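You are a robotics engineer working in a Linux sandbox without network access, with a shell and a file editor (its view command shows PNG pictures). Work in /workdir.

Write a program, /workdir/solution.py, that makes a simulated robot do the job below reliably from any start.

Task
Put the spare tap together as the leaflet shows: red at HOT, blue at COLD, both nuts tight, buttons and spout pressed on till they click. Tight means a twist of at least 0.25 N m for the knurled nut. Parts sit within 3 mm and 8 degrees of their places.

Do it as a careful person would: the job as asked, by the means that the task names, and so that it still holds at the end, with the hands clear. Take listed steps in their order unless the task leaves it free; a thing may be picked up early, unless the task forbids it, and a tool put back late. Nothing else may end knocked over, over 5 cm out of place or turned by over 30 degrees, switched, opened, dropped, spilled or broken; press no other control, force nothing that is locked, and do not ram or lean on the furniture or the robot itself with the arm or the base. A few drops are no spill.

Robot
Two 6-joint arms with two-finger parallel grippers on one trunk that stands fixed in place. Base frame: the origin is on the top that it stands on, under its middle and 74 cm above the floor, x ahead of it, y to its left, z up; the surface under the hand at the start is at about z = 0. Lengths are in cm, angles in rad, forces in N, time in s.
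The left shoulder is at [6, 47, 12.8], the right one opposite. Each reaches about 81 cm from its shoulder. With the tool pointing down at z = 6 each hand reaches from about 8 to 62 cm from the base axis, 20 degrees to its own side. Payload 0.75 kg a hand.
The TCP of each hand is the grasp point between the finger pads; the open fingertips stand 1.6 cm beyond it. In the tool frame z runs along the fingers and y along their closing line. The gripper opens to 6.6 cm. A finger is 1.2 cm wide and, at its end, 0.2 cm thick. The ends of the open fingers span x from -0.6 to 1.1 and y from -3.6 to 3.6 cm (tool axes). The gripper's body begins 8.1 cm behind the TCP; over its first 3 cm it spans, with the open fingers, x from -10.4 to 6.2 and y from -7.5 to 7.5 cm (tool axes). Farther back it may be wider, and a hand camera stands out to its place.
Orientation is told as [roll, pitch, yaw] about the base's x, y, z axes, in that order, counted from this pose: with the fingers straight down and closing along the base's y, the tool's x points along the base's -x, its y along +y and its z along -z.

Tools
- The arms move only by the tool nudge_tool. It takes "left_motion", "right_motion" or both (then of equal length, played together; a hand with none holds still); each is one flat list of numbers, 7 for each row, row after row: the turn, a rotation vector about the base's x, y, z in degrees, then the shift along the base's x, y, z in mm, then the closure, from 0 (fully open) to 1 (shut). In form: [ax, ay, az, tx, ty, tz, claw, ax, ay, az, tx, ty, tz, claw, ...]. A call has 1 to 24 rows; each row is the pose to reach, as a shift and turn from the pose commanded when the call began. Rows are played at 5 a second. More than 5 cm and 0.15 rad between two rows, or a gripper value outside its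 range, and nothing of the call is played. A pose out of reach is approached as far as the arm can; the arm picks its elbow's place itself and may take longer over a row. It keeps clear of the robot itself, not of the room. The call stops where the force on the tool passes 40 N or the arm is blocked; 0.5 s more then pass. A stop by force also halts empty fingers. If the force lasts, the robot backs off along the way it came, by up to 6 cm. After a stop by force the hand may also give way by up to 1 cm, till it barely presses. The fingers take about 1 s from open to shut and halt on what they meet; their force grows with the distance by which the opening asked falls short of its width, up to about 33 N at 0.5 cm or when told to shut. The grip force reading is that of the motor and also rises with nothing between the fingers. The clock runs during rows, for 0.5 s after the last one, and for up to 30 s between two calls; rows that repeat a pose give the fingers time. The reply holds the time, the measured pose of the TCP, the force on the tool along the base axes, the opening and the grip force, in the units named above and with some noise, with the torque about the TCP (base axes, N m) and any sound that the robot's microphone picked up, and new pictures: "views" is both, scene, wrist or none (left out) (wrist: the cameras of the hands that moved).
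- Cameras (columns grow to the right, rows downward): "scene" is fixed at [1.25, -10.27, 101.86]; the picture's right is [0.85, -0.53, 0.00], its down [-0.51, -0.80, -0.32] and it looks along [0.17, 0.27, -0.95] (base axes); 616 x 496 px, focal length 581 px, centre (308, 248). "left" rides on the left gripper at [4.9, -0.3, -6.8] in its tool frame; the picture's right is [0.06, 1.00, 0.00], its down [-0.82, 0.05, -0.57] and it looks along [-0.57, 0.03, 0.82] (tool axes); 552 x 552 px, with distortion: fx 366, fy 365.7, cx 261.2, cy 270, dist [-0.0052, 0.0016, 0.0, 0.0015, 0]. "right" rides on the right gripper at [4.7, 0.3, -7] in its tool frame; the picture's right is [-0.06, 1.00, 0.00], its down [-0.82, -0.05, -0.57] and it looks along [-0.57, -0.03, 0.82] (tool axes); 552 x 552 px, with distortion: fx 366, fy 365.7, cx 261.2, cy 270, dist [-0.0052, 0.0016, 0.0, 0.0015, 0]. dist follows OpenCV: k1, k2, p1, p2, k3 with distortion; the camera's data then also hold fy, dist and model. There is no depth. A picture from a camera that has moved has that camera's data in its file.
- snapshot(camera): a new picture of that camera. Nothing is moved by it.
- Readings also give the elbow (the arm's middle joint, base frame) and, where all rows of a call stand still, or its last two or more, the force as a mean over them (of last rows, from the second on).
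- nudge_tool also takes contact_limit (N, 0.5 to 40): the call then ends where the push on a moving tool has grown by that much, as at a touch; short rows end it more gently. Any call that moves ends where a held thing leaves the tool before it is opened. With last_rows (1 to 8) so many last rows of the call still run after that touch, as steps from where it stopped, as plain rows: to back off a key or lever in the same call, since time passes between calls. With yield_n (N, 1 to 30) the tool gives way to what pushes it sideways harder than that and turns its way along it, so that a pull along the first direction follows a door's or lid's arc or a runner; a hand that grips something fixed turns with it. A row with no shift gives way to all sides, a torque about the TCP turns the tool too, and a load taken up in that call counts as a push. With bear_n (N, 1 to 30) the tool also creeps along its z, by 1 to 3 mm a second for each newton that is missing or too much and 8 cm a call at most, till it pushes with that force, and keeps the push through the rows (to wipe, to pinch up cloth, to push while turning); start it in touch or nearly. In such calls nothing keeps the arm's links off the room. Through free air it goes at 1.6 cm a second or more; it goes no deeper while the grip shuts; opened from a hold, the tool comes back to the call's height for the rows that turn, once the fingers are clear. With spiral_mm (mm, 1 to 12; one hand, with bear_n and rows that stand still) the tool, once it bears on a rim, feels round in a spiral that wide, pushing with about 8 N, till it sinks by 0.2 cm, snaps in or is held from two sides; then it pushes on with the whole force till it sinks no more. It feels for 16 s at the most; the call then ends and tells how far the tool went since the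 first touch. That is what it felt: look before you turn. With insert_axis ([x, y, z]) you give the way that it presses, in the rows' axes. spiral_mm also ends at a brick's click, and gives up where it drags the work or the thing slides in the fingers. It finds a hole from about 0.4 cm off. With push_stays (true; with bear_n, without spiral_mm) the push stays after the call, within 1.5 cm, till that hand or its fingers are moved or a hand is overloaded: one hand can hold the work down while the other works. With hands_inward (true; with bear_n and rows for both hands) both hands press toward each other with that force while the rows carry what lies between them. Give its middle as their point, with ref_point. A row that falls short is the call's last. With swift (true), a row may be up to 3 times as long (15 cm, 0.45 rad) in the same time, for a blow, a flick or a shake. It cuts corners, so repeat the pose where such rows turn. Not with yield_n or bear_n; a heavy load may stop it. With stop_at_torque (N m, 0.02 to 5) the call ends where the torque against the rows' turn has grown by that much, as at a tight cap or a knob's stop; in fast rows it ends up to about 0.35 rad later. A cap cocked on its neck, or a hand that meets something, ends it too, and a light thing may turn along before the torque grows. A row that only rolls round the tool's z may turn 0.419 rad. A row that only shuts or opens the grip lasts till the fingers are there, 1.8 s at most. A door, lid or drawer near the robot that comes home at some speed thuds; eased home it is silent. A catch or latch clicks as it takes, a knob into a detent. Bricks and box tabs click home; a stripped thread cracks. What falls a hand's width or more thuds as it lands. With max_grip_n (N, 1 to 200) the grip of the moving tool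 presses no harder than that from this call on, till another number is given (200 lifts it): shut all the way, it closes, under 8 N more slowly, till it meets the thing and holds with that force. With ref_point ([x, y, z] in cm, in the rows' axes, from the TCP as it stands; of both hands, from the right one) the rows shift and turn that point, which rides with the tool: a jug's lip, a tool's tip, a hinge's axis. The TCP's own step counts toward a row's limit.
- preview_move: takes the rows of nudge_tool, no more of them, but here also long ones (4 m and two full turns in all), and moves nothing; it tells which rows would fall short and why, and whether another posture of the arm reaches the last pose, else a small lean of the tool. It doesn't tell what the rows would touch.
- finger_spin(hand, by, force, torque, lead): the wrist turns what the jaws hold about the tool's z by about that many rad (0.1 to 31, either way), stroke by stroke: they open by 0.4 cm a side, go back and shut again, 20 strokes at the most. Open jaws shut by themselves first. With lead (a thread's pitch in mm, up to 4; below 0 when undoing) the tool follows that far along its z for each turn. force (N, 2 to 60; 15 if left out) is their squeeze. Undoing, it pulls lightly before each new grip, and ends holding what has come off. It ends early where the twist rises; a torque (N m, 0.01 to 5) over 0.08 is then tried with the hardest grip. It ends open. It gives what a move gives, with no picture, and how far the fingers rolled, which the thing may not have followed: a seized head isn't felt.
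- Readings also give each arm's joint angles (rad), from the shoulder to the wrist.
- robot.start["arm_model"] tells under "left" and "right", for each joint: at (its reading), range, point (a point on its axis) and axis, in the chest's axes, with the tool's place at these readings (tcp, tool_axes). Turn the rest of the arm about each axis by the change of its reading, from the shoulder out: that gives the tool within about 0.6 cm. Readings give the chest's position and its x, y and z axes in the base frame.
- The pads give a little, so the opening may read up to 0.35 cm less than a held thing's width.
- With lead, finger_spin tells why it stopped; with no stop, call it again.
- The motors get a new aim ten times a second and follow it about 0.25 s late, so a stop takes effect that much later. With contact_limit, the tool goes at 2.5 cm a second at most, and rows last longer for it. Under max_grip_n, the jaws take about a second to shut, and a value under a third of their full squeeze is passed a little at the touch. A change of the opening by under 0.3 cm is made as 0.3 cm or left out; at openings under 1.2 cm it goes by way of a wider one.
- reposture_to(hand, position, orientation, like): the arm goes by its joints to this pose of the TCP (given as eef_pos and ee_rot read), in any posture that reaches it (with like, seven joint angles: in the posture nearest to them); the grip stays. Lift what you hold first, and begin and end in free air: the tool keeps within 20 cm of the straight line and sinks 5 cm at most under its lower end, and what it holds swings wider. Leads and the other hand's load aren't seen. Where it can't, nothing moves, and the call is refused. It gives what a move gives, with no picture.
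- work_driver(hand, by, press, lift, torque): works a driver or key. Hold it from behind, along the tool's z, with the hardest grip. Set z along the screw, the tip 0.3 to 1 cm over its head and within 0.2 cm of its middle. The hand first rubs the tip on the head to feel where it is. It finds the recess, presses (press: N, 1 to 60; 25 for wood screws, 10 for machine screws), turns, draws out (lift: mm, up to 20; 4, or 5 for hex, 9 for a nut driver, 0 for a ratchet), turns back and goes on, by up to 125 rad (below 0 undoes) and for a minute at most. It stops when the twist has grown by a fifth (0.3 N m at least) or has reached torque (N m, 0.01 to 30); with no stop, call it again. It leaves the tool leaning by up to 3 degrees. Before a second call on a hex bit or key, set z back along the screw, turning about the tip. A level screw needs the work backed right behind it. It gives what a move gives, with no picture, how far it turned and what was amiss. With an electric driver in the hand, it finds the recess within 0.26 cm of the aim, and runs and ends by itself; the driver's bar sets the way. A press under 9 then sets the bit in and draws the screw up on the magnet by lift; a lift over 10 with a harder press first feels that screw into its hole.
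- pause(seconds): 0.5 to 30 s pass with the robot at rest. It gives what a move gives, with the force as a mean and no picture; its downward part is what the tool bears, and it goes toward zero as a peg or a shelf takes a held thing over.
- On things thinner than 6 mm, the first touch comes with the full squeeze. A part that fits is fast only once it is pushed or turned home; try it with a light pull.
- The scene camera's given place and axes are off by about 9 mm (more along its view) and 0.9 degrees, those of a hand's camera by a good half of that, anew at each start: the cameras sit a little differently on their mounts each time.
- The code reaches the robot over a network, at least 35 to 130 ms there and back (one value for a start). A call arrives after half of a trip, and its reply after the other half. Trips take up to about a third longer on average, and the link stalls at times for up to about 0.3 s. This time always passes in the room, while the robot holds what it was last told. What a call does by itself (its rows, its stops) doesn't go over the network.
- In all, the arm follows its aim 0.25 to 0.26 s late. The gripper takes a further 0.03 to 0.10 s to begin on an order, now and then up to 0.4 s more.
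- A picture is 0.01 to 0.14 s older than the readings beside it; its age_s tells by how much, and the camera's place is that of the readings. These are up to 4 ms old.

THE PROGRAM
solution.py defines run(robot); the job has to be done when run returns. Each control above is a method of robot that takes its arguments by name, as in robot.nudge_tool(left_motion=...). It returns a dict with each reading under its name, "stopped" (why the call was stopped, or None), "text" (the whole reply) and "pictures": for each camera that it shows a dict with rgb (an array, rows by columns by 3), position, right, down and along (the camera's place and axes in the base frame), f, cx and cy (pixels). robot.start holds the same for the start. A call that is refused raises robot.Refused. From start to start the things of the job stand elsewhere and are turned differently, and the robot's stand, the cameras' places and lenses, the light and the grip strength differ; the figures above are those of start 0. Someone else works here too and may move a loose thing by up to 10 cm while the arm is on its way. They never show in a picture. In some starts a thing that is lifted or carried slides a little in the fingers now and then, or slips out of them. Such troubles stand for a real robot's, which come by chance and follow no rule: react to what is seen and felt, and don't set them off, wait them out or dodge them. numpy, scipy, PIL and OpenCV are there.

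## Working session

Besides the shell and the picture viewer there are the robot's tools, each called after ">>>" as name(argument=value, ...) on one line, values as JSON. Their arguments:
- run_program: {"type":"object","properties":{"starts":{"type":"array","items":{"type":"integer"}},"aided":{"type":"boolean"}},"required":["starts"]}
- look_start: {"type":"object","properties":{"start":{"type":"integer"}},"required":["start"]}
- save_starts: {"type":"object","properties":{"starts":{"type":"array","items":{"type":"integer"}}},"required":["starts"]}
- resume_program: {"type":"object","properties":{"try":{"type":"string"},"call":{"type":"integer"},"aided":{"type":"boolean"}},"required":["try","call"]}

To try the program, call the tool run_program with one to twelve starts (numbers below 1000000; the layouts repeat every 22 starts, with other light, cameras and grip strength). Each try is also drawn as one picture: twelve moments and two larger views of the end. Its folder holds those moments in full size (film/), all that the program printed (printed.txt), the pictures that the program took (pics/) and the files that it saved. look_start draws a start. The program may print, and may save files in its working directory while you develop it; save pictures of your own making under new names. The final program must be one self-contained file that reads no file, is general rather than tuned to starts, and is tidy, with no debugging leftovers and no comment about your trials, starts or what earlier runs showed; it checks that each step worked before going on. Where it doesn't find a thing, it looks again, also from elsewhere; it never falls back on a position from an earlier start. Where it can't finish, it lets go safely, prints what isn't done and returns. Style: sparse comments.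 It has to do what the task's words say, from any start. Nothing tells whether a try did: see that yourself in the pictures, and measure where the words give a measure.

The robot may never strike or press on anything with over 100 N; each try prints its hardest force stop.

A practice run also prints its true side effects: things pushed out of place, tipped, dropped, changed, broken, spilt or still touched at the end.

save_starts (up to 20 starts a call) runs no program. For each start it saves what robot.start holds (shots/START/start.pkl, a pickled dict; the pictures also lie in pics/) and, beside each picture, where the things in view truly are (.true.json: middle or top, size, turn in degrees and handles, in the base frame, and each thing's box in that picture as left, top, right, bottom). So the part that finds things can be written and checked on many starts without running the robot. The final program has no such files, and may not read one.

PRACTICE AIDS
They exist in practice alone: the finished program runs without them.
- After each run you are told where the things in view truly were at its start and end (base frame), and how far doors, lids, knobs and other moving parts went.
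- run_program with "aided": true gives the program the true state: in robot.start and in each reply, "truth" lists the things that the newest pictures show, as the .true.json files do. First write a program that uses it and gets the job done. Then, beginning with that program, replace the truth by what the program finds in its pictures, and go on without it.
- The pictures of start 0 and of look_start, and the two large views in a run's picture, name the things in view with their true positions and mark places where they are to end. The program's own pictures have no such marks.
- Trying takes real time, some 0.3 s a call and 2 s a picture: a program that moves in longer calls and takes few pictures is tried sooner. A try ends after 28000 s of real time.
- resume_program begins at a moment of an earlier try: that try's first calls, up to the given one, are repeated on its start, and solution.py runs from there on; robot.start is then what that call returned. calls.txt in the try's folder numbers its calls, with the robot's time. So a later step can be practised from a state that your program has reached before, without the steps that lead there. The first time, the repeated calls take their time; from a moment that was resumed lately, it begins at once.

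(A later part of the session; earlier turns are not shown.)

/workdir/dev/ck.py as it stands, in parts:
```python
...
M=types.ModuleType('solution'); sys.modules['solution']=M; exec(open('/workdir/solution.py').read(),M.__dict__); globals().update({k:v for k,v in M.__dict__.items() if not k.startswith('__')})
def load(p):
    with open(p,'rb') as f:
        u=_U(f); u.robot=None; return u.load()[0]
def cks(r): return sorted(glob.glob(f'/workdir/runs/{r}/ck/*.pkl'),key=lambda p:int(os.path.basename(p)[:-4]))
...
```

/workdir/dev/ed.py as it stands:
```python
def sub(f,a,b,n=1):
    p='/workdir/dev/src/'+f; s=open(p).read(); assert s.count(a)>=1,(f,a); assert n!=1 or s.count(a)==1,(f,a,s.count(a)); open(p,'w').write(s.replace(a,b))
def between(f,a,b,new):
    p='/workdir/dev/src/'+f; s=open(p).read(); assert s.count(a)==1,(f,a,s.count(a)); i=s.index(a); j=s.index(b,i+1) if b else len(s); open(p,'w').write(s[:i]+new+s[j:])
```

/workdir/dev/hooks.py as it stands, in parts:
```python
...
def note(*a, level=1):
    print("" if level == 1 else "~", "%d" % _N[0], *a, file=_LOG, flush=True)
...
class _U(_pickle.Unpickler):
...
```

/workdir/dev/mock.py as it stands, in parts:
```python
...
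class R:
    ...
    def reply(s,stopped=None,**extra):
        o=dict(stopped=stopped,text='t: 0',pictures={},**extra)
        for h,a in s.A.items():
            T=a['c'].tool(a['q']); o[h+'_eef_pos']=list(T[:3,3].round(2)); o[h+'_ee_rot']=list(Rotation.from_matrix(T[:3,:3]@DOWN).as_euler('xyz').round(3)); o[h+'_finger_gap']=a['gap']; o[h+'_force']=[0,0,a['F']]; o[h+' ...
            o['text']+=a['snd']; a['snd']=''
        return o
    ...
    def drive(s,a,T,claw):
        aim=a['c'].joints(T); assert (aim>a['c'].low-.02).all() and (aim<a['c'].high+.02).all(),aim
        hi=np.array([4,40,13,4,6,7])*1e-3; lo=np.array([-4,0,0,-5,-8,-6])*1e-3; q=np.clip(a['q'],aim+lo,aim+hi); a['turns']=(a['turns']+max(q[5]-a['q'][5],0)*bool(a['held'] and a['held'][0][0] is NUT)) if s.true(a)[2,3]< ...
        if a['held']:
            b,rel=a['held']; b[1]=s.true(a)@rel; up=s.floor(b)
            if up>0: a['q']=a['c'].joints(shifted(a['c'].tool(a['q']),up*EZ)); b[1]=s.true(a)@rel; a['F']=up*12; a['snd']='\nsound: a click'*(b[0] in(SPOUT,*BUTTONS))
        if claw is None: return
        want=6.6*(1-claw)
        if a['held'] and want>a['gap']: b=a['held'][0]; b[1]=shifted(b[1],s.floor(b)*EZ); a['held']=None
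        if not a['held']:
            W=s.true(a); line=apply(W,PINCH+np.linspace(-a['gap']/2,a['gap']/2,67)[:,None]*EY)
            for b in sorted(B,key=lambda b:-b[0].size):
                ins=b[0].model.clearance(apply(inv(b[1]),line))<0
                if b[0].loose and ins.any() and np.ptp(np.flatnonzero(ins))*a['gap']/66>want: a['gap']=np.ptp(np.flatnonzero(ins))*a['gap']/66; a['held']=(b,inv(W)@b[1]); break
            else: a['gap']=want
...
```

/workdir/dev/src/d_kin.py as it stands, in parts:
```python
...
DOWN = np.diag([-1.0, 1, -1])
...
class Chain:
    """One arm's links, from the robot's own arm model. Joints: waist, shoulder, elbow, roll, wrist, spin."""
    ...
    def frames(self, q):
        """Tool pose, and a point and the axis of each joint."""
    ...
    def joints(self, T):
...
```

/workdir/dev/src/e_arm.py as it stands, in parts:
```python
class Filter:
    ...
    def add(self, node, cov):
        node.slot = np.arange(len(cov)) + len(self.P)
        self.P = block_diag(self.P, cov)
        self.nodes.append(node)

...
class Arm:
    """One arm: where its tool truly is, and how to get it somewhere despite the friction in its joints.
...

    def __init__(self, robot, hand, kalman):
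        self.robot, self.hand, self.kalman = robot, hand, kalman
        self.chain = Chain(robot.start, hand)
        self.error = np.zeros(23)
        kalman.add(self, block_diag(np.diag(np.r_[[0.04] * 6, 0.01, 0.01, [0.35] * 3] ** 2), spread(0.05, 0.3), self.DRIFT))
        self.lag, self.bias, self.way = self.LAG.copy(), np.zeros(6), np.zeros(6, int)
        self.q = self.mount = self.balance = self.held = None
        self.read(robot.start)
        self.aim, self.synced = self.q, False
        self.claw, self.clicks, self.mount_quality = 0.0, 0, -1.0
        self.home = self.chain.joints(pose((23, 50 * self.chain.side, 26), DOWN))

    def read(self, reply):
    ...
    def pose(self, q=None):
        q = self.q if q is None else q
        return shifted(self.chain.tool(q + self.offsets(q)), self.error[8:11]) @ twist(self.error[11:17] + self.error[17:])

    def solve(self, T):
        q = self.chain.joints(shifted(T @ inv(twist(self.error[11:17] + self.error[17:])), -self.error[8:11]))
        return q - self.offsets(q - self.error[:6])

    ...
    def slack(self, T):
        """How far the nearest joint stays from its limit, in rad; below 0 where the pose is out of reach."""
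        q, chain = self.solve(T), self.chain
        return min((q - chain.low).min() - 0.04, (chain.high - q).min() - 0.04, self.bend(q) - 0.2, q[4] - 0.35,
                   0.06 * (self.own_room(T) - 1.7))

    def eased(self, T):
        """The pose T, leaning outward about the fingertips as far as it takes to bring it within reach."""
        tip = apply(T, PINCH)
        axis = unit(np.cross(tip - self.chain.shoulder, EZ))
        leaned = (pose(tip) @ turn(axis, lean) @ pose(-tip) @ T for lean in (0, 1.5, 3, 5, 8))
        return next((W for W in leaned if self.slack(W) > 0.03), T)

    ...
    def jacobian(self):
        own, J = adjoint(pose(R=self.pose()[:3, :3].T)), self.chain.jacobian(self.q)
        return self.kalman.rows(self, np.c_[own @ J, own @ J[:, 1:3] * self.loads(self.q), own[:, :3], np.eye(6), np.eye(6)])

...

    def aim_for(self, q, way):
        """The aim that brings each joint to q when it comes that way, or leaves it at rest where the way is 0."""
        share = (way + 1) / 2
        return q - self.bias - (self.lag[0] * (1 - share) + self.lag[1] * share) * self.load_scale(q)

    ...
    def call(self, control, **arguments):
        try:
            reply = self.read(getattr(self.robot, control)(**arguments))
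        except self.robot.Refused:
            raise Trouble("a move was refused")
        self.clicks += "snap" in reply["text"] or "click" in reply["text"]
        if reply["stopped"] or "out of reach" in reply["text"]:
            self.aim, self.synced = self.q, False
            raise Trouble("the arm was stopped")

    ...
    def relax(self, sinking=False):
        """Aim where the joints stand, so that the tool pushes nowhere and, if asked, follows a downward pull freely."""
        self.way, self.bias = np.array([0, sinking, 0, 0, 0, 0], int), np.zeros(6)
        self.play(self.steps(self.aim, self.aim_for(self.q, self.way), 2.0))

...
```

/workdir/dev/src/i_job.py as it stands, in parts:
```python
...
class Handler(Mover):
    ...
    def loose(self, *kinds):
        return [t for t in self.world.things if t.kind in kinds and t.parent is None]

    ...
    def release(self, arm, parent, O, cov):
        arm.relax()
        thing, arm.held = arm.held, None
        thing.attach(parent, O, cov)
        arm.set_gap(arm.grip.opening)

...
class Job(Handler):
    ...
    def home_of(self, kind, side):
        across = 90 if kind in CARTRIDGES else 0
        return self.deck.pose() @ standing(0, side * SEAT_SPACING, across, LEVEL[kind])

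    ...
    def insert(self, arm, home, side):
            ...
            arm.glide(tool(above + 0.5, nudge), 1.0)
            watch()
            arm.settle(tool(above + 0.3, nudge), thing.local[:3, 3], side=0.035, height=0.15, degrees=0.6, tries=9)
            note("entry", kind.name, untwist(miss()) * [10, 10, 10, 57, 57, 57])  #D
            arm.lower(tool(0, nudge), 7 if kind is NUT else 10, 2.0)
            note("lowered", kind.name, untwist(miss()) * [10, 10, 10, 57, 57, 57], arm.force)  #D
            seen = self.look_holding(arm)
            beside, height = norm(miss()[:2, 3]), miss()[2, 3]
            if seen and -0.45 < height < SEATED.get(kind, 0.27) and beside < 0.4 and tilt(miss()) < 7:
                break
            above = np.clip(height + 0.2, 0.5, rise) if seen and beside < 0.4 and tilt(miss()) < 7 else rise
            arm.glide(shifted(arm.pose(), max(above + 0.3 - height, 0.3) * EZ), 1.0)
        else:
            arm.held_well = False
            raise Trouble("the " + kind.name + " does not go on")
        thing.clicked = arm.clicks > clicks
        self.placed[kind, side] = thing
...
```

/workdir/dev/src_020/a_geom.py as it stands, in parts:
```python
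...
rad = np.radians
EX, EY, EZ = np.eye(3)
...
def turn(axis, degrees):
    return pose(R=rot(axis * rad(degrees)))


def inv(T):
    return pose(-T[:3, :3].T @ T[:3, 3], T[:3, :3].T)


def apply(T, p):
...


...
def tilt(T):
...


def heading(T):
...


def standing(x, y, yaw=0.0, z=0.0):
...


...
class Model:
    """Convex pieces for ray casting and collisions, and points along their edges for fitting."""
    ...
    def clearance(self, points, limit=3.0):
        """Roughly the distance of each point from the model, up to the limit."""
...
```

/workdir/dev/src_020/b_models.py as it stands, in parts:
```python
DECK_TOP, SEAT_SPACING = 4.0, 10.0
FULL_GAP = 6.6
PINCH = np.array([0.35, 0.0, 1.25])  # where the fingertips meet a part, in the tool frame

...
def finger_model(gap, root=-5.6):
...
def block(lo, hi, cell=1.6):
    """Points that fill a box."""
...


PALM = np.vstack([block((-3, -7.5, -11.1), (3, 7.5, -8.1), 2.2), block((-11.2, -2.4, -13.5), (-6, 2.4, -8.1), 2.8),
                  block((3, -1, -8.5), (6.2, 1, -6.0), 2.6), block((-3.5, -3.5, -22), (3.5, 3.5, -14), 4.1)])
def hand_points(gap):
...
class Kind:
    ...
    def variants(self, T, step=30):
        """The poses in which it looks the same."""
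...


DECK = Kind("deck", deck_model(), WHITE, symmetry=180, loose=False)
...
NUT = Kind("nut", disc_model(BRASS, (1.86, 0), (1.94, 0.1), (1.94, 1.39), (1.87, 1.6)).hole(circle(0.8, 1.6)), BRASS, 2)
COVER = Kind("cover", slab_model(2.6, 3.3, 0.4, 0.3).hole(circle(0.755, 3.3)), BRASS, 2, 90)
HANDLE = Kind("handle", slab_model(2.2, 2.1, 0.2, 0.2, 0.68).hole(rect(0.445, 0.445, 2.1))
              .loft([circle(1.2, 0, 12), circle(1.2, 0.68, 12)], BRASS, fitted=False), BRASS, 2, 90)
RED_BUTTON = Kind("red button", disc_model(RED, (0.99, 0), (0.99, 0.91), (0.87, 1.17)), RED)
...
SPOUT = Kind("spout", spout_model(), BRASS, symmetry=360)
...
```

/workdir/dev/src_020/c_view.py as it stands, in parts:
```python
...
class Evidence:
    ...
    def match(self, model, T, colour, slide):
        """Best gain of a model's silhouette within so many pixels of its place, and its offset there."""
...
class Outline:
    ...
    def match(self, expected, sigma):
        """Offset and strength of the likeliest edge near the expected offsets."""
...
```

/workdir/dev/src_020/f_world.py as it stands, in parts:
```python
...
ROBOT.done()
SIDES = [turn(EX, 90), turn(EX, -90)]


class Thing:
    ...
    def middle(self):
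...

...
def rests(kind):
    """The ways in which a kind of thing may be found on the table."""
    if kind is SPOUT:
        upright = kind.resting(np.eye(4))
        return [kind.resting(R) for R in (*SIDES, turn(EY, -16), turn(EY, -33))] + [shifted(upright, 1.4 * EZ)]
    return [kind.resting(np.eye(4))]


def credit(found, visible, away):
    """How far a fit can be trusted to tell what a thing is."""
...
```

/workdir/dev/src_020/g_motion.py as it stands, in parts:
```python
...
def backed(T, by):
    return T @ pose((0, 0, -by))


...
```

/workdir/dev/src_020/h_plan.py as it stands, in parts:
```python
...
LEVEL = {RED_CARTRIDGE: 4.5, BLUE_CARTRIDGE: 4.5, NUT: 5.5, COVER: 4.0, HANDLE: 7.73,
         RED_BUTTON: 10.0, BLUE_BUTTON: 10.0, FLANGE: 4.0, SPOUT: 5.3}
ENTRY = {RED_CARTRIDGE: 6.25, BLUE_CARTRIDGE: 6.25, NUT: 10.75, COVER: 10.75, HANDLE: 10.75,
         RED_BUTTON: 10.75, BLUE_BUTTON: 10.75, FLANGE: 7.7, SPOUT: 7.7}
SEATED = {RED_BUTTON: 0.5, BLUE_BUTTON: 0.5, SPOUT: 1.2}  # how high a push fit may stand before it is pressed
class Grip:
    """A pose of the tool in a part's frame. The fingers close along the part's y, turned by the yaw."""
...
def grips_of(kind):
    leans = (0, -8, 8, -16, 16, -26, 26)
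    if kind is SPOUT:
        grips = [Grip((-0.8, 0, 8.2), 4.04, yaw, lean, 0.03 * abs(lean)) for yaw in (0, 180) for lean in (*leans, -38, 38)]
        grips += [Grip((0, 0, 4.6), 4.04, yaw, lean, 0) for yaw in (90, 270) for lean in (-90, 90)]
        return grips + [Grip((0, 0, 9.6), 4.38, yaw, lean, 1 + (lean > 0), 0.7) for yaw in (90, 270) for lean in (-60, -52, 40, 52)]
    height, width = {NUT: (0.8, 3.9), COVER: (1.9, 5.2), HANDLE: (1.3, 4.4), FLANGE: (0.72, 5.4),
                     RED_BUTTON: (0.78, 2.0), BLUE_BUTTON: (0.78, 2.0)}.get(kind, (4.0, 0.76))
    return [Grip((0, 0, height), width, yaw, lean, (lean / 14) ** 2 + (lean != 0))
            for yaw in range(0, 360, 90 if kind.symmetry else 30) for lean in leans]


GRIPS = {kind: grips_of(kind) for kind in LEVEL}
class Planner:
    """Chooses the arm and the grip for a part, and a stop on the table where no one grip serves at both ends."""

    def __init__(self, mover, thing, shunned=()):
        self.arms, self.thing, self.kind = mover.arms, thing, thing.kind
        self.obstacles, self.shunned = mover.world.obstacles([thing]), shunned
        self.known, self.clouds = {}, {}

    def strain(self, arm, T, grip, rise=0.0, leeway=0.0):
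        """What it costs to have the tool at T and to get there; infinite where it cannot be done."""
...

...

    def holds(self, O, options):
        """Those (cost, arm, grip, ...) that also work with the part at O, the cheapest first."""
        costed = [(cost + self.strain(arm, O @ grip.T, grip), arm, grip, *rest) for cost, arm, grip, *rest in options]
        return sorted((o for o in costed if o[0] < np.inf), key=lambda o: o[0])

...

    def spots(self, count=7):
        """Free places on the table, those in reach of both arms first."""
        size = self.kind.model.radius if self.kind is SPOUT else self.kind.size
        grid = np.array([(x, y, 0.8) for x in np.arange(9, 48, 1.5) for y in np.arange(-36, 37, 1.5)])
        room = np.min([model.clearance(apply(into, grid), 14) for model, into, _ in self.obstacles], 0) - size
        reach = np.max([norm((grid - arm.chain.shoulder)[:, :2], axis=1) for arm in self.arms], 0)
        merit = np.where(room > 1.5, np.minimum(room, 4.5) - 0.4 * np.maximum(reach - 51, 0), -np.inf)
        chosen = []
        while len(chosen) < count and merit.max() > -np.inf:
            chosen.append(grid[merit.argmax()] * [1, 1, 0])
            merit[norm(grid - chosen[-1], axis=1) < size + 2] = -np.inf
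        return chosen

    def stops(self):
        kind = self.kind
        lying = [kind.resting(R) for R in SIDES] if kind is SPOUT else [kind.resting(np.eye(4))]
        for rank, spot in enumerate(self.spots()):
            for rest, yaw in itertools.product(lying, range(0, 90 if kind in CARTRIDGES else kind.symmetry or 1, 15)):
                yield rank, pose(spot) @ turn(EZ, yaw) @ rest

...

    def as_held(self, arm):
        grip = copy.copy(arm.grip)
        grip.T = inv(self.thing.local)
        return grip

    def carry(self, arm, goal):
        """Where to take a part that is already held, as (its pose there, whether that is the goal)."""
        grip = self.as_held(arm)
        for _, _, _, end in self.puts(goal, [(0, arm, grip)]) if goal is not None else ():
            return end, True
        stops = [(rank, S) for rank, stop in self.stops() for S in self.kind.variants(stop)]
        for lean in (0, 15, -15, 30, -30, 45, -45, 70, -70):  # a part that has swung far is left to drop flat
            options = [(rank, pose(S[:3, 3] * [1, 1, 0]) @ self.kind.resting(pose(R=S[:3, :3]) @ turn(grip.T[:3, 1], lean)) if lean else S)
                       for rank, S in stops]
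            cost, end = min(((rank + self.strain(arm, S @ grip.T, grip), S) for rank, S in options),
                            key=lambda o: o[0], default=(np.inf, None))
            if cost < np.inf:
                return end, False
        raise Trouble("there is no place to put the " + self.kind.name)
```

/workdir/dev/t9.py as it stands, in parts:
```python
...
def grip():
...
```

```bash
cd /workdir; cat > dev/t28.py <<'E'
exec(open('/workdir/dev/ck.py').read())
import re
def calls(r):
    f=open(f'{r}/calls.pkl','rb'); out=[]
    while True:
        try: out.append(pickle.load(f))
        except EOFError: return out
rows=[]
for run in sorted(glob.glob('/workdir/runs/02[01]_start*'))+sorted(glob.glob('/workdir/runs/019_start*')):
    C=calls(run); ch={h:Chain(C[0][2],h) for h in('left','right')}; held=None; low=False
    for l in open(run+'/log.txt'):
        m=re.match(r' (\d+) pick (\D+?) (left|right) ',l)
        if m: held=m[2]
        if re.match(r' \d+ (plan|placed|TROUBLE|CHECKPOINT)',l): held=None
        m=re.match(r'~ (\d+) (\w+) adjust .*want \[(.*?)\] got \[(.*?)\] lag \[(.*?)\]',l)
        if m and int(m[1])<len(C):
            o=C[int(m[1])][2]; h=m[2]; want,got,lag=(np.array(m[k].split(),float) for k in(3,4,5))
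            q=ch[h].joints(pose(o[h+'_eef_pos'],Rotation.from_euler('xyz',o[h+'_ee_rot']).as_matrix()@DOWN)); Jz=ch[h].jacobian(q)[2]
            sc=0.1+0.95*max(.6*(np.sin(q[1]+ch[h].crank)+np.sin(q[1]+q[2])),.1)
            for j in range(6):
                if want[j]*got[j]>0 and abs(got[j])>1.5:
                    rows.append((held or '-',j,want[j]>0,lag[j]-1e3*Arm.LAG[int(want[j]>0),j]*(sc if j==1 else 1),Jz[j]))
for j in (1,2,3,4):
  for name in ('-','nut','cover','handle','flange','red cartridge','spout'):
    s=''
    for up in (0,1):
        a=np.array([(r[3],r[4]) for r in rows if r[0]==name and r[1]==j and r[2]==up])
        if len(a)>2: s+='  way%+d n %3d res %5.1f sd %4.1f Jz %5.1f slope %.2f'%(2*up-1,len(a),np.median(a[:,0]),a[:,0].std(),np.median(a[:,1]),-(a[:,0]@a[:,1])/(a[:,1]@a[:,1]))
    print(j,'%-14s'%name,s)
E
python dev/t28.py
```

```text
1 -                way-1 n 154 res  -3.6 sd  5.9 Jz -45.7 slope -0.08  way+1 n 776 res  -1.3 sd  5.0 Jz -39.1 slope -0.01
1 nut              way-1 n  39 res   0.1 sd  4.3 Jz -48.0 slope 0.01  way+1 n  31 res   2.4 sd  4.1 Jz -43.8 slope 0.05
1 cover            way-1 n  61 res   1.0 sd  4.7 Jz -51.3 slope 0.02  way+1 n  26 res   3.0 sd  3.5 Jz -43.5 slope 0.07
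1 handle           way-1 n  53 res   0.0 sd  5.4 Jz -48.5 slope 0.01  way+1 n  35 res   2.8 sd  7.1 Jz -47.6 slope 0.10
1 flange           way-1 n  23 res   0.6 sd  4.5 Jz -51.5 slope 0.01  way+1 n  10 res   2.7 sd  3.6 Jz -50.4 slope 0.08
1 red cartridge    way-1 n  28 res  -3.0 sd  3.1 Jz -43.7 slope -0.07  way+1 n  33 res   0.8 sd  2.7 Jz -43.8 slope 0.02
1 spout            way-1 n  26 res  14.4 sd 11.4 Jz -52.5 slope 0.34  way+1 n  23 res   4.5 sd  4.7 Jz -50.9 slope 0.12
2 -                way-1 n 564 res  -2.8 sd 13.2 Jz -29.0 slope -0.13  way+1 n 756 res  -0.5 sd  9.2 Jz -28.7 slope -0.01
2 nut              way-1 n  21 res  -3.0 sd  5.5 Jz -31.1 slope -0.07  way+1 n  86 res   0.5 sd  7.0 Jz -29.9 slope -0.00
2 cover            way-1 n  10 res   4.1 sd  9.2 Jz -33.1 slope 0.19  way+1 n  96 res   2.4 sd  8.6 Jz -30.3 slope 0.10
2 handle           way-1 n  33 res  -5.2 sd 11.0 Jz -33.1 slope -0.14  way+1 n  76 res   2.8 sd 11.7 Jz -31.4 slope 0.08
2 flange           way-1 n   5 res   6.1 sd  9.9 Jz -31.9 slope 0.02  way+1 n  36 res   4.9 sd  8.1 Jz -31.5 slope 0.13
2 red cartridge    way-1 n   9 res   0.1 sd  2.2 Jz -27.1 slope -0.01  way+1 n  47 res   1.0 sd  3.4 Jz -28.5 slope 0.05
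2 spout            way-1 n  10 res   9.4 sd  8.8 Jz -36.0 slope 0.24  way+1 n  45 res   4.3 sd  5.2 Jz -39.3 slope 0.14
3 -                way-1 n 1090 res  -0.1 sd  3.3 Jz  -0.2 slope 0.41  way+1 n 1106 res   0.2 sd  3.6 Jz   0.0 slope 0.50
3 nut              way-1 n 100 res  -1.0 sd  2.2 Jz  -0.1 slope -0.24  way+1 n  93 res   0.2 sd  2.5 Jz   0.2 slope -0.31
3 cover            way-1 n  84 res   0.3 sd  3.3 Jz  -0.9 slope 0.73  way+1 n  80 res   1.0 sd  3.2 Jz  -0.2 slope 0.83
3 handle           way-1 n  93 res   1.2 sd  3.5 Jz  -0.7 slope 0.65  way+1 n  96 res   0.8 sd  3.7 Jz  -0.7 slope 0.39
3 flange           way-1 n  45 res  -0.3 sd  3.2 Jz  -0.4 slope 0.75  way+1 n  45 res   0.3 sd  3.3 Jz   0.7 slope 0.82
3 red cartridge    way-1 n  64 res  -1.0 sd  4.2 Jz   0.5 slope 0.75  way+1 n  64 res   0.6 sd  6.8 Jz   0.8 slope 1.50
3 spout            way-1 n  65 res -11.2 sd  7.2 Jz  10.8 slope 1.12  way+1 n 121 res -12.1 sd  5.5 Jz  11.2 slope 1.13
4 -                way-1 n 1680 res  -1.4 sd  5.6 Jz   0.1 slope 0.18  way+1 n 962 res   2.2 sd  6.6 Jz   0.1 slope 0.22
4 nut              way-1 n 125 res   0.1 sd  4.8 Jz  -0.2 slope 0.33  way+1 n  38 res   1.2 sd  5.5 Jz  -0.8 slope 0.52
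4 cover            way-1 n 151 res  -0.6 sd  5.4 Jz  -0.3 slope -0.10  way+1 n  24 res   1.2 sd  6.8 Jz  -0.2 slope -0.30
4 handle           way-1 n 118 res  -2.3 sd  5.7 Jz  -0.2 slope -0.15  way+1 n  47 res   2.2 sd  6.8 Jz  -0.0 slope -0.35
4 flange           way-1 n  69 res  -1.5 sd  4.3 Jz  -0.5 slope -1.01  way+1 n  22 res   1.5 sd  5.2 Jz  -0.1 slope 0.54
4 red cartridge    way-1 n  89 res   0.5 sd  5.2 Jz   0.2 slope -0.87  way+1 n  22 res   1.8 sd  2.5 Jz   0.7 slope -0.48
4 spout            way-1 n  73 res  -0.3 sd  3.7 Jz  -2.8 slope 0.18  way+1 n  23 res   0.2 sd  3.9 Jz  -0.7 slope -0.01
```

```bash
cd /workdir; cp -r dev/src dev/src_021; cat > dev/t29.py <<'E'
exec(open('/workdir/dev/ck.py').read())
m=SPOUT.model
def dense(gap):
    f=finger_model(gap); return f.points
for lean in (-70,-62,-55,-48,-42,42,48):
    s=''
    for z in (3.2,3.5,3.8,4.0,4.2,4.4,4.6):
        g=Grip((0,0,z),4.04,90,lean,0)
        P=apply(g.T,dense(4.06)); neck=Model(); neck.pieces=m.pieces[1:]
        s+='  z%.1f %.2f/%.1f'%(z,neck.clearance(P).min(),m.clearance(apply(g.T,PALM)).min())
    print(lean,s)
for yaw in (0,180):
  print(yaw,[(lean,round(m.clearance(apply(Grip((-.8,0,7),4.04,yaw,lean,0).T,PALM)).min(),1)) for lean in (-50,-38,-26,-16,0,16,26,38,50)])
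for a in range(30,42): 
    P=apply(turn(EY,-a),m.corners); print(a,P[P[:,0]<-9,2].min()-P[P[:,0]>-9,2].min(),end='; ')
# volume centre
G=block((-12.5,-2.3,0),(2.3,2.3,11),0.15); I=G[m.clearance(G)<0]; print(I.mean(0),len(I)*.15**3)
E
python dev/t29.py
```

```text
-70   z3.2 0.39/3.0  z3.5 0.27/3.0  z3.8 0.14/3.0  z4.0 0.04/3.0  z4.2 -0.07/3.0  z4.4 -0.15/3.0  z4.6 -0.23/3.0
-62   z3.2 0.16/3.0  z3.5 0.05/3.0  z3.8 -0.05/3.0  z4.0 -0.15/3.0  z4.2 -0.25/3.0  z4.4 -0.32/3.0  z4.6 -0.35/3.0
-55   z3.2 -0.03/3.0  z3.5 -0.16/3.0  z3.8 -0.27/3.0  z4.0 -0.35/3.0  z4.2 -0.39/3.0  z4.4 -0.39/3.0  z4.6 -0.39/3.0
-48   z3.2 -0.28/3.0  z3.5 -0.40/3.0  z3.8 -0.45/3.0  z4.0 -0.45/3.0  z4.2 -0.45/3.0  z4.4 -0.45/3.0  z4.6 -0.45/3.0
-42   z3.2 -0.52/2.3  z3.5 -0.52/2.3  z3.8 -0.52/3.0  z4.0 -0.52/3.0  z4.2 -0.51/3.0  z4.4 -0.49/3.0  z4.6 -0.47/3.0
42   z3.2 -0.18/1.0  z3.5 -0.30/1.2  z3.8 -0.37/1.4  z4.0 -0.45/1.5  z4.2 -0.45/1.6  z4.4 -0.45/1.8  z4.6 -0.45/1.9
48   z3.2 0.02/1.3  z3.5 -0.08/1.5  z3.8 -0.21/1.8  z4.0 -0.27/1.9  z4.2 -0.34/2.0  z4.4 -0.41/2.1  z4.6 -0.41/2.3
0 [(-50, np.float64(-0.5)), (-38, np.float64(-0.5)), (-26, np.float64(0.5)), (-16, np.float64(1.6)), (0, np.float64(3.0)), (16, np.float64(3.0)), (26, np.float64(3.0)), (38, np.float64(3.0)), (50, np.float64(3.0))]
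180 [(-50, np.float64(3.0)), (-38, np.float64(3.0)), (-26, np.float64(3.0)), (-16, np.float64(3.0)), (0, np.float64(3.0)), (16, np.float64(3.0)), (26, np.float64(2.1)), (38, np.float64(1.2)), (50, np.float64(0.1))]
30 1.0743057735197652; 31 0.8762449899446451; 32 0.6779172936572155; 33 0.4793830971950068; 34 0.2807028759975073; 35 0.08193714998475277; 36 -0.11685353487762828; 37 -0.3156086250212977; 38 -0.5142675777204164; 39 -0.7127698795335335; 40 -0.9110550647365858; 41 -1.1090627337413304; [-1.5  0.   6. ] 226.05074999999997
```

```bash
cd /workdir; cat > dev/t29.py <<'E'
exec(open('/workdir/dev/ck.py').read())
m=SPOUT.model
neck=Model(); neck.pieces=m.pieces[1:]
F=finger_model(4.06).points
for y in (0.8,1.0):
 for lean in (-90,-64,-55,-45,45,90):
    s=''
    sg=np.sign(Grip((0,0,0),4.04,90,lean,0).T[1,2])*-1
    for z in (3.6,3.8,4.0,4.2,4.4,4.6,4.8):
        g=Grip((0,sg*y,z),4.04,90,lean,0)
        s+='  z%.1f %5.2f'%(z,neck.clearance(apply(g.T,F)).min())
    print(y,lean,sg,s)
for lean in (-90,90): print(neck.clearance(apply(Grip((0,0,4.6),4.04,90,lean,0).T,F)).min())
E
python dev/t29.py
```

```text
0.8 -90 -1.0   z3.6  0.81  z3.8  0.70  z4.0  0.59  z4.2  0.46  z4.4  0.35  z4.6  0.25  z4.8  0.14
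0.8 -64 -1.0   z3.6  0.36  z3.8  0.29  z4.0  0.21  z4.2  0.10  z4.4  0.01  z4.6 -0.06  z4.8 -0.13
0.8 -55 -1.0   z3.6  0.18  z3.8  0.10  z4.0  0.01  z4.2 -0.06  z4.4 -0.12  z4.6 -0.18  z4.8 -0.25
0.8 -45 -1.0   z3.6 -0.09  z3.8 -0.15  z4.0 -0.21  z4.2 -0.26  z4.4 -0.32  z4.6 -0.34  z4.8 -0.34
0.8 45 1.0   z3.6  0.16  z3.8  0.08  z4.0 -0.00  z4.2 -0.09  z4.4 -0.15  z4.6 -0.21  z4.8 -0.27
0.8 90 1.0   z3.6  0.97  z3.8  0.84  z4.0  0.72  z4.2  0.59  z4.4  0.47  z4.6  0.35  z4.8  0.22
1.0 -90 -1.0   z3.6  0.84  z3.8  0.73  z4.0  0.62  z4.2  0.51  z4.4  0.38  z4.6  0.27  z4.8  0.16
1.0 -64 -1.0   z3.6  0.42  z3.8  0.35  z4.0  0.28  z4.2  0.20  z4.4  0.09  z4.6 -0.00  z4.8 -0.07
1.0 -55 -1.0   z3.6  0.27  z3.8  0.21  z4.0  0.12  z4.2  0.04  z4.4 -0.05  z4.6 -0.11  z4.8 -0.17
1.0 -45 -1.0   z3.6  0.05  z3.8 -0.02  z4.0 -0.08  z4.2 -0.14  z4.4 -0.21  z4.6 -0.27  z4.8 -0.29
1.0 45 1.0   z3.6  0.24  z3.8  0.18  z4.0  0.11  z4.2  0.03  z4.4 -0.05  z4.6 -0.14  z4.8 -0.20
1.0 90 1.0   z3.6  0.98  z3.8  0.86  z4.0  0.73  z4.2  0.60  z4.4  0.48  z4.6  0.35  z4.8  0.23
0.12998020468858051
0.3006122448960131
```

```bash
cd /workdir; cat dev/ed.py; python - <<'E'
exec(open('/workdir/dev/ed.py').read())
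between('h_plan.py','''    if kind is SPOUT:
        grips = [Grip((-0.8''','''    height, width = {NUT''','''    if kind is SPOUT:
        grips = [Grip((-0.8, 0, 7.0), 4.04, yaw, lean, 0.04 * abs(lean)) for yaw in (0, 180) for lean in (*leans, -38, 38, -50, 50)]
        for side, (lean, height) in itertools.product((1, -1), ((-90, 4.6), (90, 4.6), (-64, 4.2), (-55, 3.9), (-45, 3.5), (45, 3.9))):
            shallow = 0.9 * side * np.sign(lean) * (abs(lean) < 90)  # lets a finger pass under the neck
            grips.append(Grip((0, shallow, height), 4.04, 90 * side, lean, 4.6 - height))
        return [grip for grip in grips if kind.model.clearance(apply(grip.T, PALM)).min() > 1.0]
''')
between('h_plan.py','''    def holds(self, O, options):''','''    def spots(self''','''    def put(self, goal, arm, grip):
        """The cost of putting the part in its place with this grip, and its pose there."""
        rise = ENTRY[self.kind] - LEVEL[self.kind] + 1.2
        return min(((self.strain(arm, G @ grip.T, grip, rise), G) for G in self.kind.variants(goal)), key=lambda o: o[0])

''')
between('h_plan.py','''    def stops(self):''','''    def as_held''','''    def stops(self, spot):
        """The poses in which the part may be left at a spot."""
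        ways, step = ([*SIDES, TIPPED], 20) if self.kind is SPOUT else ([np.eye(4)], 15)
        return [pose(spot) @ turn(EZ, yaw) @ rest for rest in map(self.kind.resting, ways) for yaw in range(0, 360, step)]

    def plan(self, goal, aside=False):
        """The next move as (arm, grip, the part's pose at its end, whether that is the goal), or None."""
        holds = list(itertools.product(self.arms, GRIPS[self.kind]))

        def strains(O):
            return np.array([self.strain(arm, O @ grip.T, grip) for arm, grip in holds])

        price = np.array([grip.cost for _, grip in holds])
        picks = price + strains(self.thing.pose())
        puts, ends = map(np.array, zip(*(self.put(goal, arm, grip) for arm, grip in holds)))
        k = (picks + puts).argmin()
        least, best = (np.inf, None) if aside else (picks[k] + puts[k], (*holds[k], ends[k], True))
        stops, table, anyhow = [], np.zeros((0, len(holds))), 12 if aside else np.inf
        for rank, spot in enumerate(self.spots()):
            if picks.min() + 5 + 0.3 * rank + min((price + puts).min(), anyhow) >= least:
                break
            stops += self.stops(spot)
            table = np.vstack([table, [strains(S) + 0.15 * rank for S in stops[len(table):]]])
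            left = puts
            for _ in range(3):  # so many stops in a row are looked ahead
                via = table + 5 + np.minimum((table + price + left).min(1, keepdims=True), anyhow)
                left = np.minimum(puts, via.min(0))
            row, k = np.unravel_index((picks + via).argmin(), via.shape)
            if picks[k] + via[row, k] < least:
                least, best = picks[k] + via[row, k], (*holds[k], stops[row], False)
        note("plan", self.kind.name, self.thing.middle(), np.isfinite(picks).sum(), np.isfinite(puts).sum(), "cost %.1f" % least, best and (best[0].hand, best[1].lean, best[2][:3, 3], round(tilt(best[2])), best[3]))  #D
        return best if least < np.inf else None

''')
sub('h_plan.py','''        for _, _, _, end in self.puts(goal, [(0, arm, grip)]) if goal is not None else ():
            return end, True
        stops = [(rank, S) for rank, stop in self.stops() for S in self.kind.variants(stop)]
''','''        cost, end = (np.inf, None) if goal is None else self.put(goal, arm, grip)
        if cost < np.inf:
            return end, True
        stops = [(rank, S) for rank, spot in enumerate(self.spots()) for S in self.stops(spot)]
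''')
sub('h_plan.py','and a stop on the table where','and stops on the table where')
sub('f_world.py','''SIDES = [turn(EX, 90), turn(EX, -90)]''','''SIDES = [turn(EX, 90), turn(EX, -90)]
TIPPED = turn(EY, -35.4)  # the spout does not stand upright; it tips on to its mouth''')
sub('f_world.py','turn(EY, -16), turn(EY, -33))','turn(EY, -16), TIPPED)')
# payload
sub('e_arm.py','''
    def __init__(self, robot, hand, kalman):''','''    GIVE = np.array([0, 0.065, 0.06, 0.25, 0.25, 0.25]) * 1e-3  # rad for each N cm

    def __init__(self, robot, hand, kalman):''')
sub('e_arm.py','''    def aim_for(self, q, way):''','''    def burden(self, q, way):
        """How far each joint gives under the spout, the one part that is heavy enough to count."""
        if self.held is None or self.held.kind is not SPOUT:
            return 0.0
        T, points, axes = self.chain.frames(q)
        levers = np.cross(apply(T @ self.held.local, SPOUT_BALANCE) - points, axes)[:, 2]
        return SPOUT_WEIGHT * levers * self.GIVE * (1 - way * [0, 0.4, 0.4, 0, 0, 0])

    def aim_for(self, q, way):''')
sub('e_arm.py','''return q - self.bias - (self.lag[0]''','''return q - self.bias - self.burden(q, way) - (self.lag[0]''')
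sub('b_models.py','''FULL_GAP = 6.6
''','''SPOUT_WEIGHT, SPOUT_BALANCE = 4.5, (-1.6, 0, 6.0)
FULL_GAP = 6.6
''')
sub('i_job.py','''        arm.relax()
        thing, arm.held = arm.held, None
''','''        thing, arm.held = arm.held, None
        arm.relax()
''')
sub('e_arm.py','''        self.clicks += "snap" in reply["text"] or "click" in reply["text"]
''','''        heard = " ".join(line for line in reply["text"].splitlines() if "heard" in line)
        self.clicks += ("snap" in heard or "click" in heard) - ("pop" in heard)
''')
sub('i_job.py','''            if seen and -0.45 < height''','''            if kind in SEATED and arm.clicks > clicks:
                height = 0.0
                break
            if seen and -0.45 < height''')
E
sed -i 's/"\\nsound: a click"/XX/; s/sound: a click/heard: snap/' dev/mock.py; python dev/build.py
cat > dev/t30.py <<'E'
exec(open('/workdir/dev/ck.py').read())
import time
M.note=lambda *a,**k: print(*a) if k.get('level',1)==1 else None
seen=set()
for r in sorted(glob.glob('/workdir/runs/02[01]_start*'))+sorted(glob.glob('/workdir/runs/019_start*')):
    r=os.path.basename(r); lay=int(r.split('start')[1])%22
    if lay in seen or lay%2!=int(sys.argv[1]): continue
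    for p in cks(r)[::-1]:
        with open(p,'rb') as f:
            u=_U(f); u.robot=None; job,tag,_=u.load()
        if tag==11: break
    else: continue
    sp=job.loose(SPOUT)
    if not sp: continue
    seen.add(lay); print('==',r,lay); th=sp[0]
    for _ in range(4):
        t=time.time(); pl=Planner(job,th).plan(job.home_of(SPOUT,0)); print('   %.1f s'%(time.time()-t))
        if not pl or pl[3]: break
        th.local=pl[2]
E
(python dev/t30.py 0 > /tmp/o0 2>&1 & python dev/t30.py 1 > /tmp/o1 2>&1; wait); cat /tmp/o0 /tmp/o1 | sed 's/plan spout//; s/array//; s/  */ /g' | tr '\n' ' ' | sed 's/==/\n/g' | cut -c1-400
```

```text
def sub(f,a,b,n=1):
    p='/workdir/dev/src/'+f; s=open(p).read(); assert s.count(a)>=1,(f,a); assert n!=1 or s.count(a)==1,(f,a,s.count(a)); open(p,'w').write(s.replace(a,b))
def between(f,a,b,new):
    p='/workdir/dev/src/'+f; s=open(p).read(); assert s.count(a)==1,(f,a,s.count(a)); i=s.index(a); j=s.index(b,i+1) if b else len(s); open(p,'w').write(s[:i]+new+s[j:])
2142 lines

 020_start66 0  [ 9.17 -21.05 2.03] 6 17 cost 3.3 ('right', 45, ([34.95, 5.12, 5.28]), 0, True)  0.1 s 
 020_start70 4  [ 29.08 -28.69 2.14] 2 17 cost 7.9 ('right', 90, ([ 7.91, -13.66, 2.19]), 90, False)  8.6 s  [ 15. -12. 2.19] 6 17 cost 2.7 ('right', 45, ([34.77, 0.3 , 5.27]), 0, True)  0.1 s 
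 020_start72 6  [ 25.42 -21.95 2.11] 4 18 cost 5.0 ('right', 45, ([30.23, 9.77, 5.27]), 0, True)  0.1 s 
 020_start74 8  [ 38.56 -41.48 3.02] 6 18 cost 2.6 ('right', 45, ([ 34.97, -10.41, 5.25]), 0, True)  0.1 s 
 020_start76 10  [ 28.38 -42.18 2.09] 0 22 cost inf ('left', 0, ([30.12, -4.97, 5.27]), 0, True)  0.1 s 
 021_start68 2  [ 30.96 -46.07 2.65] 6 14 cost 3.6 ('right', 45, ([ 40.2 , -10.23, 5.24]), 0, True)  0.1 s 
 021_start80 14  [30. -8.73 2.17] 8 16 cost 4.3 ('right', 45, ([35.09, 4.77, 5.31]), 0, True)  0.1 s 
 021_start82 16  [ 43.39 -28.4 2.82] 2 12 cost 7.8 ('right', 90, ([ 6.41, -15.16, 2.19]), 90, False)  9.4 s  [ 13.5 -13.5 2.19] 6 12 cost 2.5 ('right', 45, ([39.82, -5.29, 5.27]), 0, True)  0.1 s 
 021_start84 18  [ 43.13 -40.26 2.18] 6 17 cost 2.6 ('right', 45, ([34.84, -5.02, 5.29]), 0, True)  0.1 s 
 019_start64 20  [ 37.19 -22.46 2.11] 6 14 cost 2.6 ('right', 45, ([40.97, 10.1 , 5.27]), 0, True)  0.1 s 
 020_start53 9  [ 44.94 -12.48 2.74] 2 14 cost 9.5 ('right', 90, ([13.4 , -5.48, 2.19]), 90, False)  10.1 s  [19.5 -1.5 2.19] 9 14 cost 2.8 ('right', 45, ([40.19, 9.79, 5.27]), 0, True)  0.1 s 
 020_start67 1  [ 50.92 -27.29 3.07] 2 10 cost 7.8 ('right', -90, ([ 9.41, -8.84, 2.19]), 90, False)  7.6 s  [ 16.5 -10.5 2.19] 10 10 cost 2.5 ('left', 45, ([39.93, -0.02, 5.29]), 0, True)  0.1 s 
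 020_start69 3  [ 24.03 -34.53 2.15] 1 10 cost 8.8 ('right', 90, ([ 9.41, -12.16, 2.19]), 90, False)  7.6 s  [ 16.5 -10.5 2.19] 5 10 cost 2.5 ('right', 45, ([39.91, 0.31, 5.27]), 0, True)  0.0 s 
 020_start71 5  [ 28.22 -34.57 2.07] 2 16 cost 9.4 ('right', 90, ([11.9 , -9.98, 2.19]), 90, False)  9.8 s  [18. -6. 2.19] 8 16 cost 3.0 ('right', 45, ([35.28, 5.16, 5.28]), 0, True)  0.1 s 
 020_start73 7  [ 28.35 -35.69 2.79] 6 25 cost 5.2 ('right', 45, ([30.48, 0.13, 5.26]), 0, True)  0.1 s 
 021_start77 11  [ 32.77 -39.92 2.12] 6 16 cost 3.0 ('right', 45, ([35.12, -5.07, 5.28]), 0, True)  0.1 s 
 021_start79 13  [ 39.9 -31.77 2.11] 1 17 cost 8.2 ('right', 90, ([ 9.41, -7.34, 2.19]), 90, False)  8.0 s  [16.5 -9. 2.19] 12 17 cost 2.5 ('left', 45, ([34.57, 5.07, 5.29]), 0, True)  0.1 s 
 021_start83 17  [ 24.03 -34.57 2.14] 2 16 cost 7.8 ('right', 90, ([ 5.9 , -18.98, 2.19]), 90, False)  9.4 s  [ 12. -15. 2.19] 6 16 cost 2.5 ('right', 45, ([35.34, -4.89, 5.27]), 0, True)  0.1 s 
 021_start85 19  [ 31.26 -32.68 2.15] 6 11 cost 2.8 ('right', 45, ([40.11, 5. , 5.28]), 0, True)  0.1 s 
 019_start59 15  [ 47.51 -22.73 6.57] 19 12 cost 2.4 ('right', 38, ([40.21, 5.49, 5.26]), 0, True)  0.1 s 
 019_start65 21  [ 38.37 -36.33 2.68] 6 26 cost 3.0 ('right', 45, ([30.18, -0.15, 5.28]), 0, True)  0.1 s 
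```

```bash
cd /workdir; cat > dev/t29.py <<'E'
exec(open('/workdir/dev/ck.py').read())
m=SPOUT.model
neck=Model(); neck.pieces=m.pieces[1:]
F=finger_model(4.06).points
DP=np.vstack([block((-3, -7.5, -11.1), (3, 7.5, -8.1), .4), block((-11.2, -2.4, -13.5), (-3, 2.4, -8.1), .4),block((3, -1, -8.5), (6.2, 1, -6.0), .4)])
obs=[(DECK.model,np.eye(4),DECK.model.centre)]
for k in (COVER,HANDLE,RED_BUTTON):
    for s in (-1,1):
        T=standing(0,10*s,0,LEVEL[k]); obs.append((k.model,inv(T),apply(T,k.model.centre)))
for y in (0.9,1.1):
 for lean in (30,34,38,42,45,-38,-45):
    s=''
    for z in (3.3,3.5,3.7,3.9,4.1):
        g=Grip((0,np.sign(lean)*y,z),4.04,90,lean,0); T=standing(0,0,0,5.3)@g.T
        s+='  z%.1f %5.2f %.1f/%.1f'%(z,neck.clearance(apply(g.T,F)).min(),clearance(apply(T,DP),obs),clearance(apply(T,PALM),obs))
    print(y,lean,s, 'own %.1f'%m.clearance(apply(g.T,DP)).min())
E
python dev/t29.py; python - <<'E'
from PIL import Image
im=Image.open('/workdir/start0/pics/000_scene.png'); print(im.size); im.resize((1232,992),Image.LANCZOS).save('/workdir/pics/m1.png')
E
```

```text
0.9 30   z3.3 -0.13 1.9/2.4  z3.5 -0.18 2.0/2.6  z3.7 -0.23 2.1/2.8  z3.9 -0.28 2.3/2.9  z4.1 -0.33 2.5/3.0 own 1.7
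0.9 34   z3.3 -0.02 1.4/1.6  z3.5 -0.07 1.5/1.8  z3.7 -0.13 1.7/2.0  z3.9 -0.18 1.9/2.2  z4.1 -0.23 2.0/2.4 own 1.7
0.9 38   z3.3  0.11 1.1/1.1  z3.5  0.05 1.2/1.2  z3.7 -0.02 1.3/1.3  z3.9 -0.08 1.4/1.5  z4.1 -0.14 1.6/1.7 own 1.9
0.9 42   z3.3  0.22 0.7/1.0  z3.5  0.14 0.8/1.1  z3.7  0.08 1.0/1.1  z3.9  0.02 1.1/1.2  z4.1 -0.04 1.2/1.3 own 2.1
0.9 45   z3.3  0.29 0.5/0.9  z3.5  0.23 0.6/1.0  z3.7  0.17 0.7/1.0  z3.9  0.10 0.9/1.1  z4.1  0.01 0.9/1.2 own 2.3
0.9 -38   z3.3 -0.17 -0.5/0.0  z3.5 -0.22 -0.3/0.0  z3.7 -0.26 -0.1/0.1  z3.9 -0.31 0.1/0.2  z4.1 -0.36 0.3/0.3 own 3.0
0.9 -45   z3.3  0.07 -0.6/-0.2  z3.5  0.01 -0.5/-0.0  z3.7 -0.05 -0.5/0.0  z3.9 -0.12 -0.5/0.0  z4.1 -0.18 -0.5/0.0 own 3.0
1.1 30   z3.3 -0.01 1.9/2.4  z3.5 -0.06 2.1/2.6  z3.7 -0.11 2.3/2.8  z3.9 -0.16 2.4/3.0  z4.1 -0.21 2.5/3.0 own 1.7
1.1 34   z3.3  0.13 1.6/1.6  z3.5  0.07 1.7/1.8  z3.7  0.01 1.8/2.0  z3.9 -0.05 1.9/2.2  z4.1 -0.11 2.1/2.4 own 1.8
1.1 38   z3.3  0.24 1.2/1.3  z3.5  0.18 1.3/1.4  z3.7  0.11 1.5/1.4  z3.9  0.04 1.6/1.5  z4.1 -0.03 1.7/1.7 own 2.0
1.1 42   z3.3  0.34 0.8/1.2  z3.5  0.27 1.0/1.2  z3.7  0.19 1.1/1.3  z3.9  0.11 1.2/1.4  z4.1  0.04 1.4/1.5 own 2.2
1.1 45   z3.3  0.38 0.6/0.9  z3.5  0.30 0.7/1.1  z3.7  0.24 0.8/1.2  z3.9  0.18 0.9/1.3  z4.1  0.12 1.1/1.4 own 2.4
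1.1 -38   z3.3 -0.03 -0.5/0.0  z3.5 -0.07 -0.3/0.0  z3.7 -0.12 -0.1/0.1  z3.9 -0.17 0.1/0.2  z4.1 -0.22 0.3/0.3 own 3.0
1.1 -45   z3.3  0.17 -0.6/-0.2  z3.5  0.12 -0.5/-0.0  z3.7  0.07 -0.5/0.1  z3.9  0.01 -0.5/0.1  z4.1 -0.04 -0.5/0.1 own 3.0
(616, 496)
```

View /workdir/pics/m1.png

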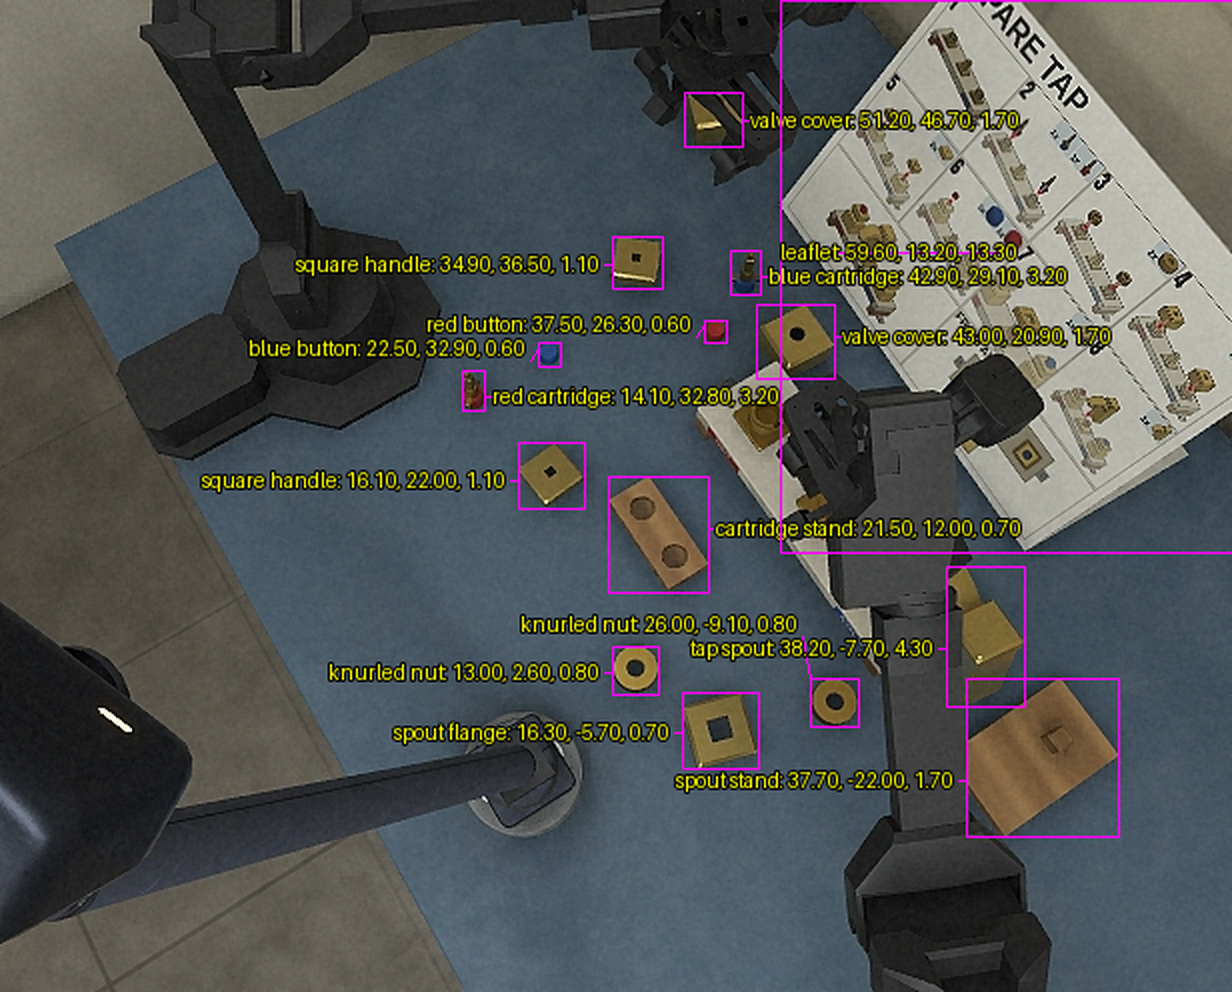

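```bash
cd /workdir; python - <<'E'
exec(open('/workdir/dev/ed.py').read())
between('h_plan.py','''        for side, (lean, height) in''','''        return [grip for grip''','''        across = {-90: 4.6, -77: 4.5, -64: 4.3, -55: 4.0, -45: 3.7, 38: 3.8, 45: 4.1, 60: 4.5, 75: 4.6, 90: 4.6}
        for side, (lean, height) in itertools.product((1, -1), across.items()):
            shallow = 1.1 * side * np.sign(lean) * np.cos(rad(max(abs(lean), 60))) / 0.5  # lets a finger pass under the neck
            grips.append(Grip((0, shallow, height), 4.04, 90 * side, lean, 1.5 * (4.6 - height)))
''')
E
python dev/build.py; cat > dev/t31.py <<'E'
exec(open('/workdir/dev/ck.py').read())
for p in cks(sys.argv[1])[::-1]:
    with open(p,'rb') as f:
        u=_U(f); u.robot=None; job,tag,_=u.load()
    if tag==11: break
th=job.loose(SPOUT)[0]; pl=Planner(job,th); print(th.pose())
for t in job.world.things:
    if t.parent is None: print(t.kind.name,t.middle(),heading(t.pose()))
for g in GRIPS[SPOUT]:
    T=th.pose()@g.T
    if T[2,2]<-.2:
        a=job.arms[1]; P=hand_points(g.opening)
        print(g.lean,T[:3,3],'slack %.2f %.2f fing %.2f palm %.2f floor %.2f'%(a.slack(T),a.slack(a.eased(backed(T,4.5))),clearance(apply(T,P[:-len(PALM)]),pl.obstacles),clearance(apply(T,PALM),pl.obstacles),apply(T,PALM)[:,2].min()),a.solve(T),pl.strain(a,T,g))
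E
python dev/t31.py 020_start76
```

```text
2143 lines
[[ -0.97   0.     0.22  22.34]
 [ -0.22  -0.03  -0.97 -38.12]
 [  0.    -1.     0.03   1.96]
 [  0.     0.     0.     1.  ]]
deck [30.12 -4.97  3.81] 0.06738621468411111
leaflet [55.9  -0.66 13.16] 0.2971420805871127
spout stand [ 28.98 -33.82   1.63] 84.6977447009162
spout [ 28.38 -42.18   2.09] -167.22381993624683
cartridge stand [16.57  2.    0.7 ] 90.08474377459002
-90 [ 23.45 -42.91   3.35] slack -0.10 -0.10 fing 2.93 palm 3.00 floor 9.17 [ 0.23 -0.35  2.63  0.03  0.87  1.7 ] inf
-77 [ 23.48 -43.06   3.73] slack -0.10 -0.10 fing 3.00 palm 2.92 floor 9.45 [-0.02 -0.33  2.62  0.31  0.92  1.27] inf
-64 [ 23.49 -43.09   4.04] slack -0.10 -0.08 fing 3.00 palm 3.00 floor 6.77 [-0.24 -0.24  2.59  0.51  1.04  0.93] inf
-55 [ 23.46 -42.94   4.02] slack -0.09 -0.05 fing 3.00 palm 3.00 floor 4.61 [-0.35 -0.15  2.57  0.61  1.13  0.76] inf
-45 [ 23.42 -42.78   3.83] slack -0.08 0.00 fing 2.87 palm 3.00 floor 2.01 [-0.44 -0.02  2.55  0.69  1.22  0.6 ] inf
38 [ 23.36 -42.51   4.23] slack -0.06 0.03 fing 2.90 palm 3.00 floor 3.27 [-0.5   0.05  2.53  0.73  1.3  -2.62] inf
45 [ 23.4  -42.67   4.32] slack -0.08 -0.00 fing 3.00 palm 3.00 floor 4.42 [-0.44 -0.04  2.55  0.69  1.23 -2.53] inf
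60 [ 23.42 -42.75   4.45] slack -0.10 -0.08 fing 3.00 palm 3.00 floor 6.77 [-0.28 -0.23  2.59  0.57  1.09 -2.28] inf
75 [ 23.36 -42.53   3.95] slack -0.10 -0.10 fing 3.00 palm 2.97 floor 8.35 [-0.04 -0.34  2.62  0.35  0.94 -1.91] inf
90 [ 23.29 -42.22   3.33] slack -0.10 -0.10 fing 2.91 palm 2.90 floor 9.40 [ 0.27 -0.35  2.64  0.03  0.86 -1.4 ] inf
```

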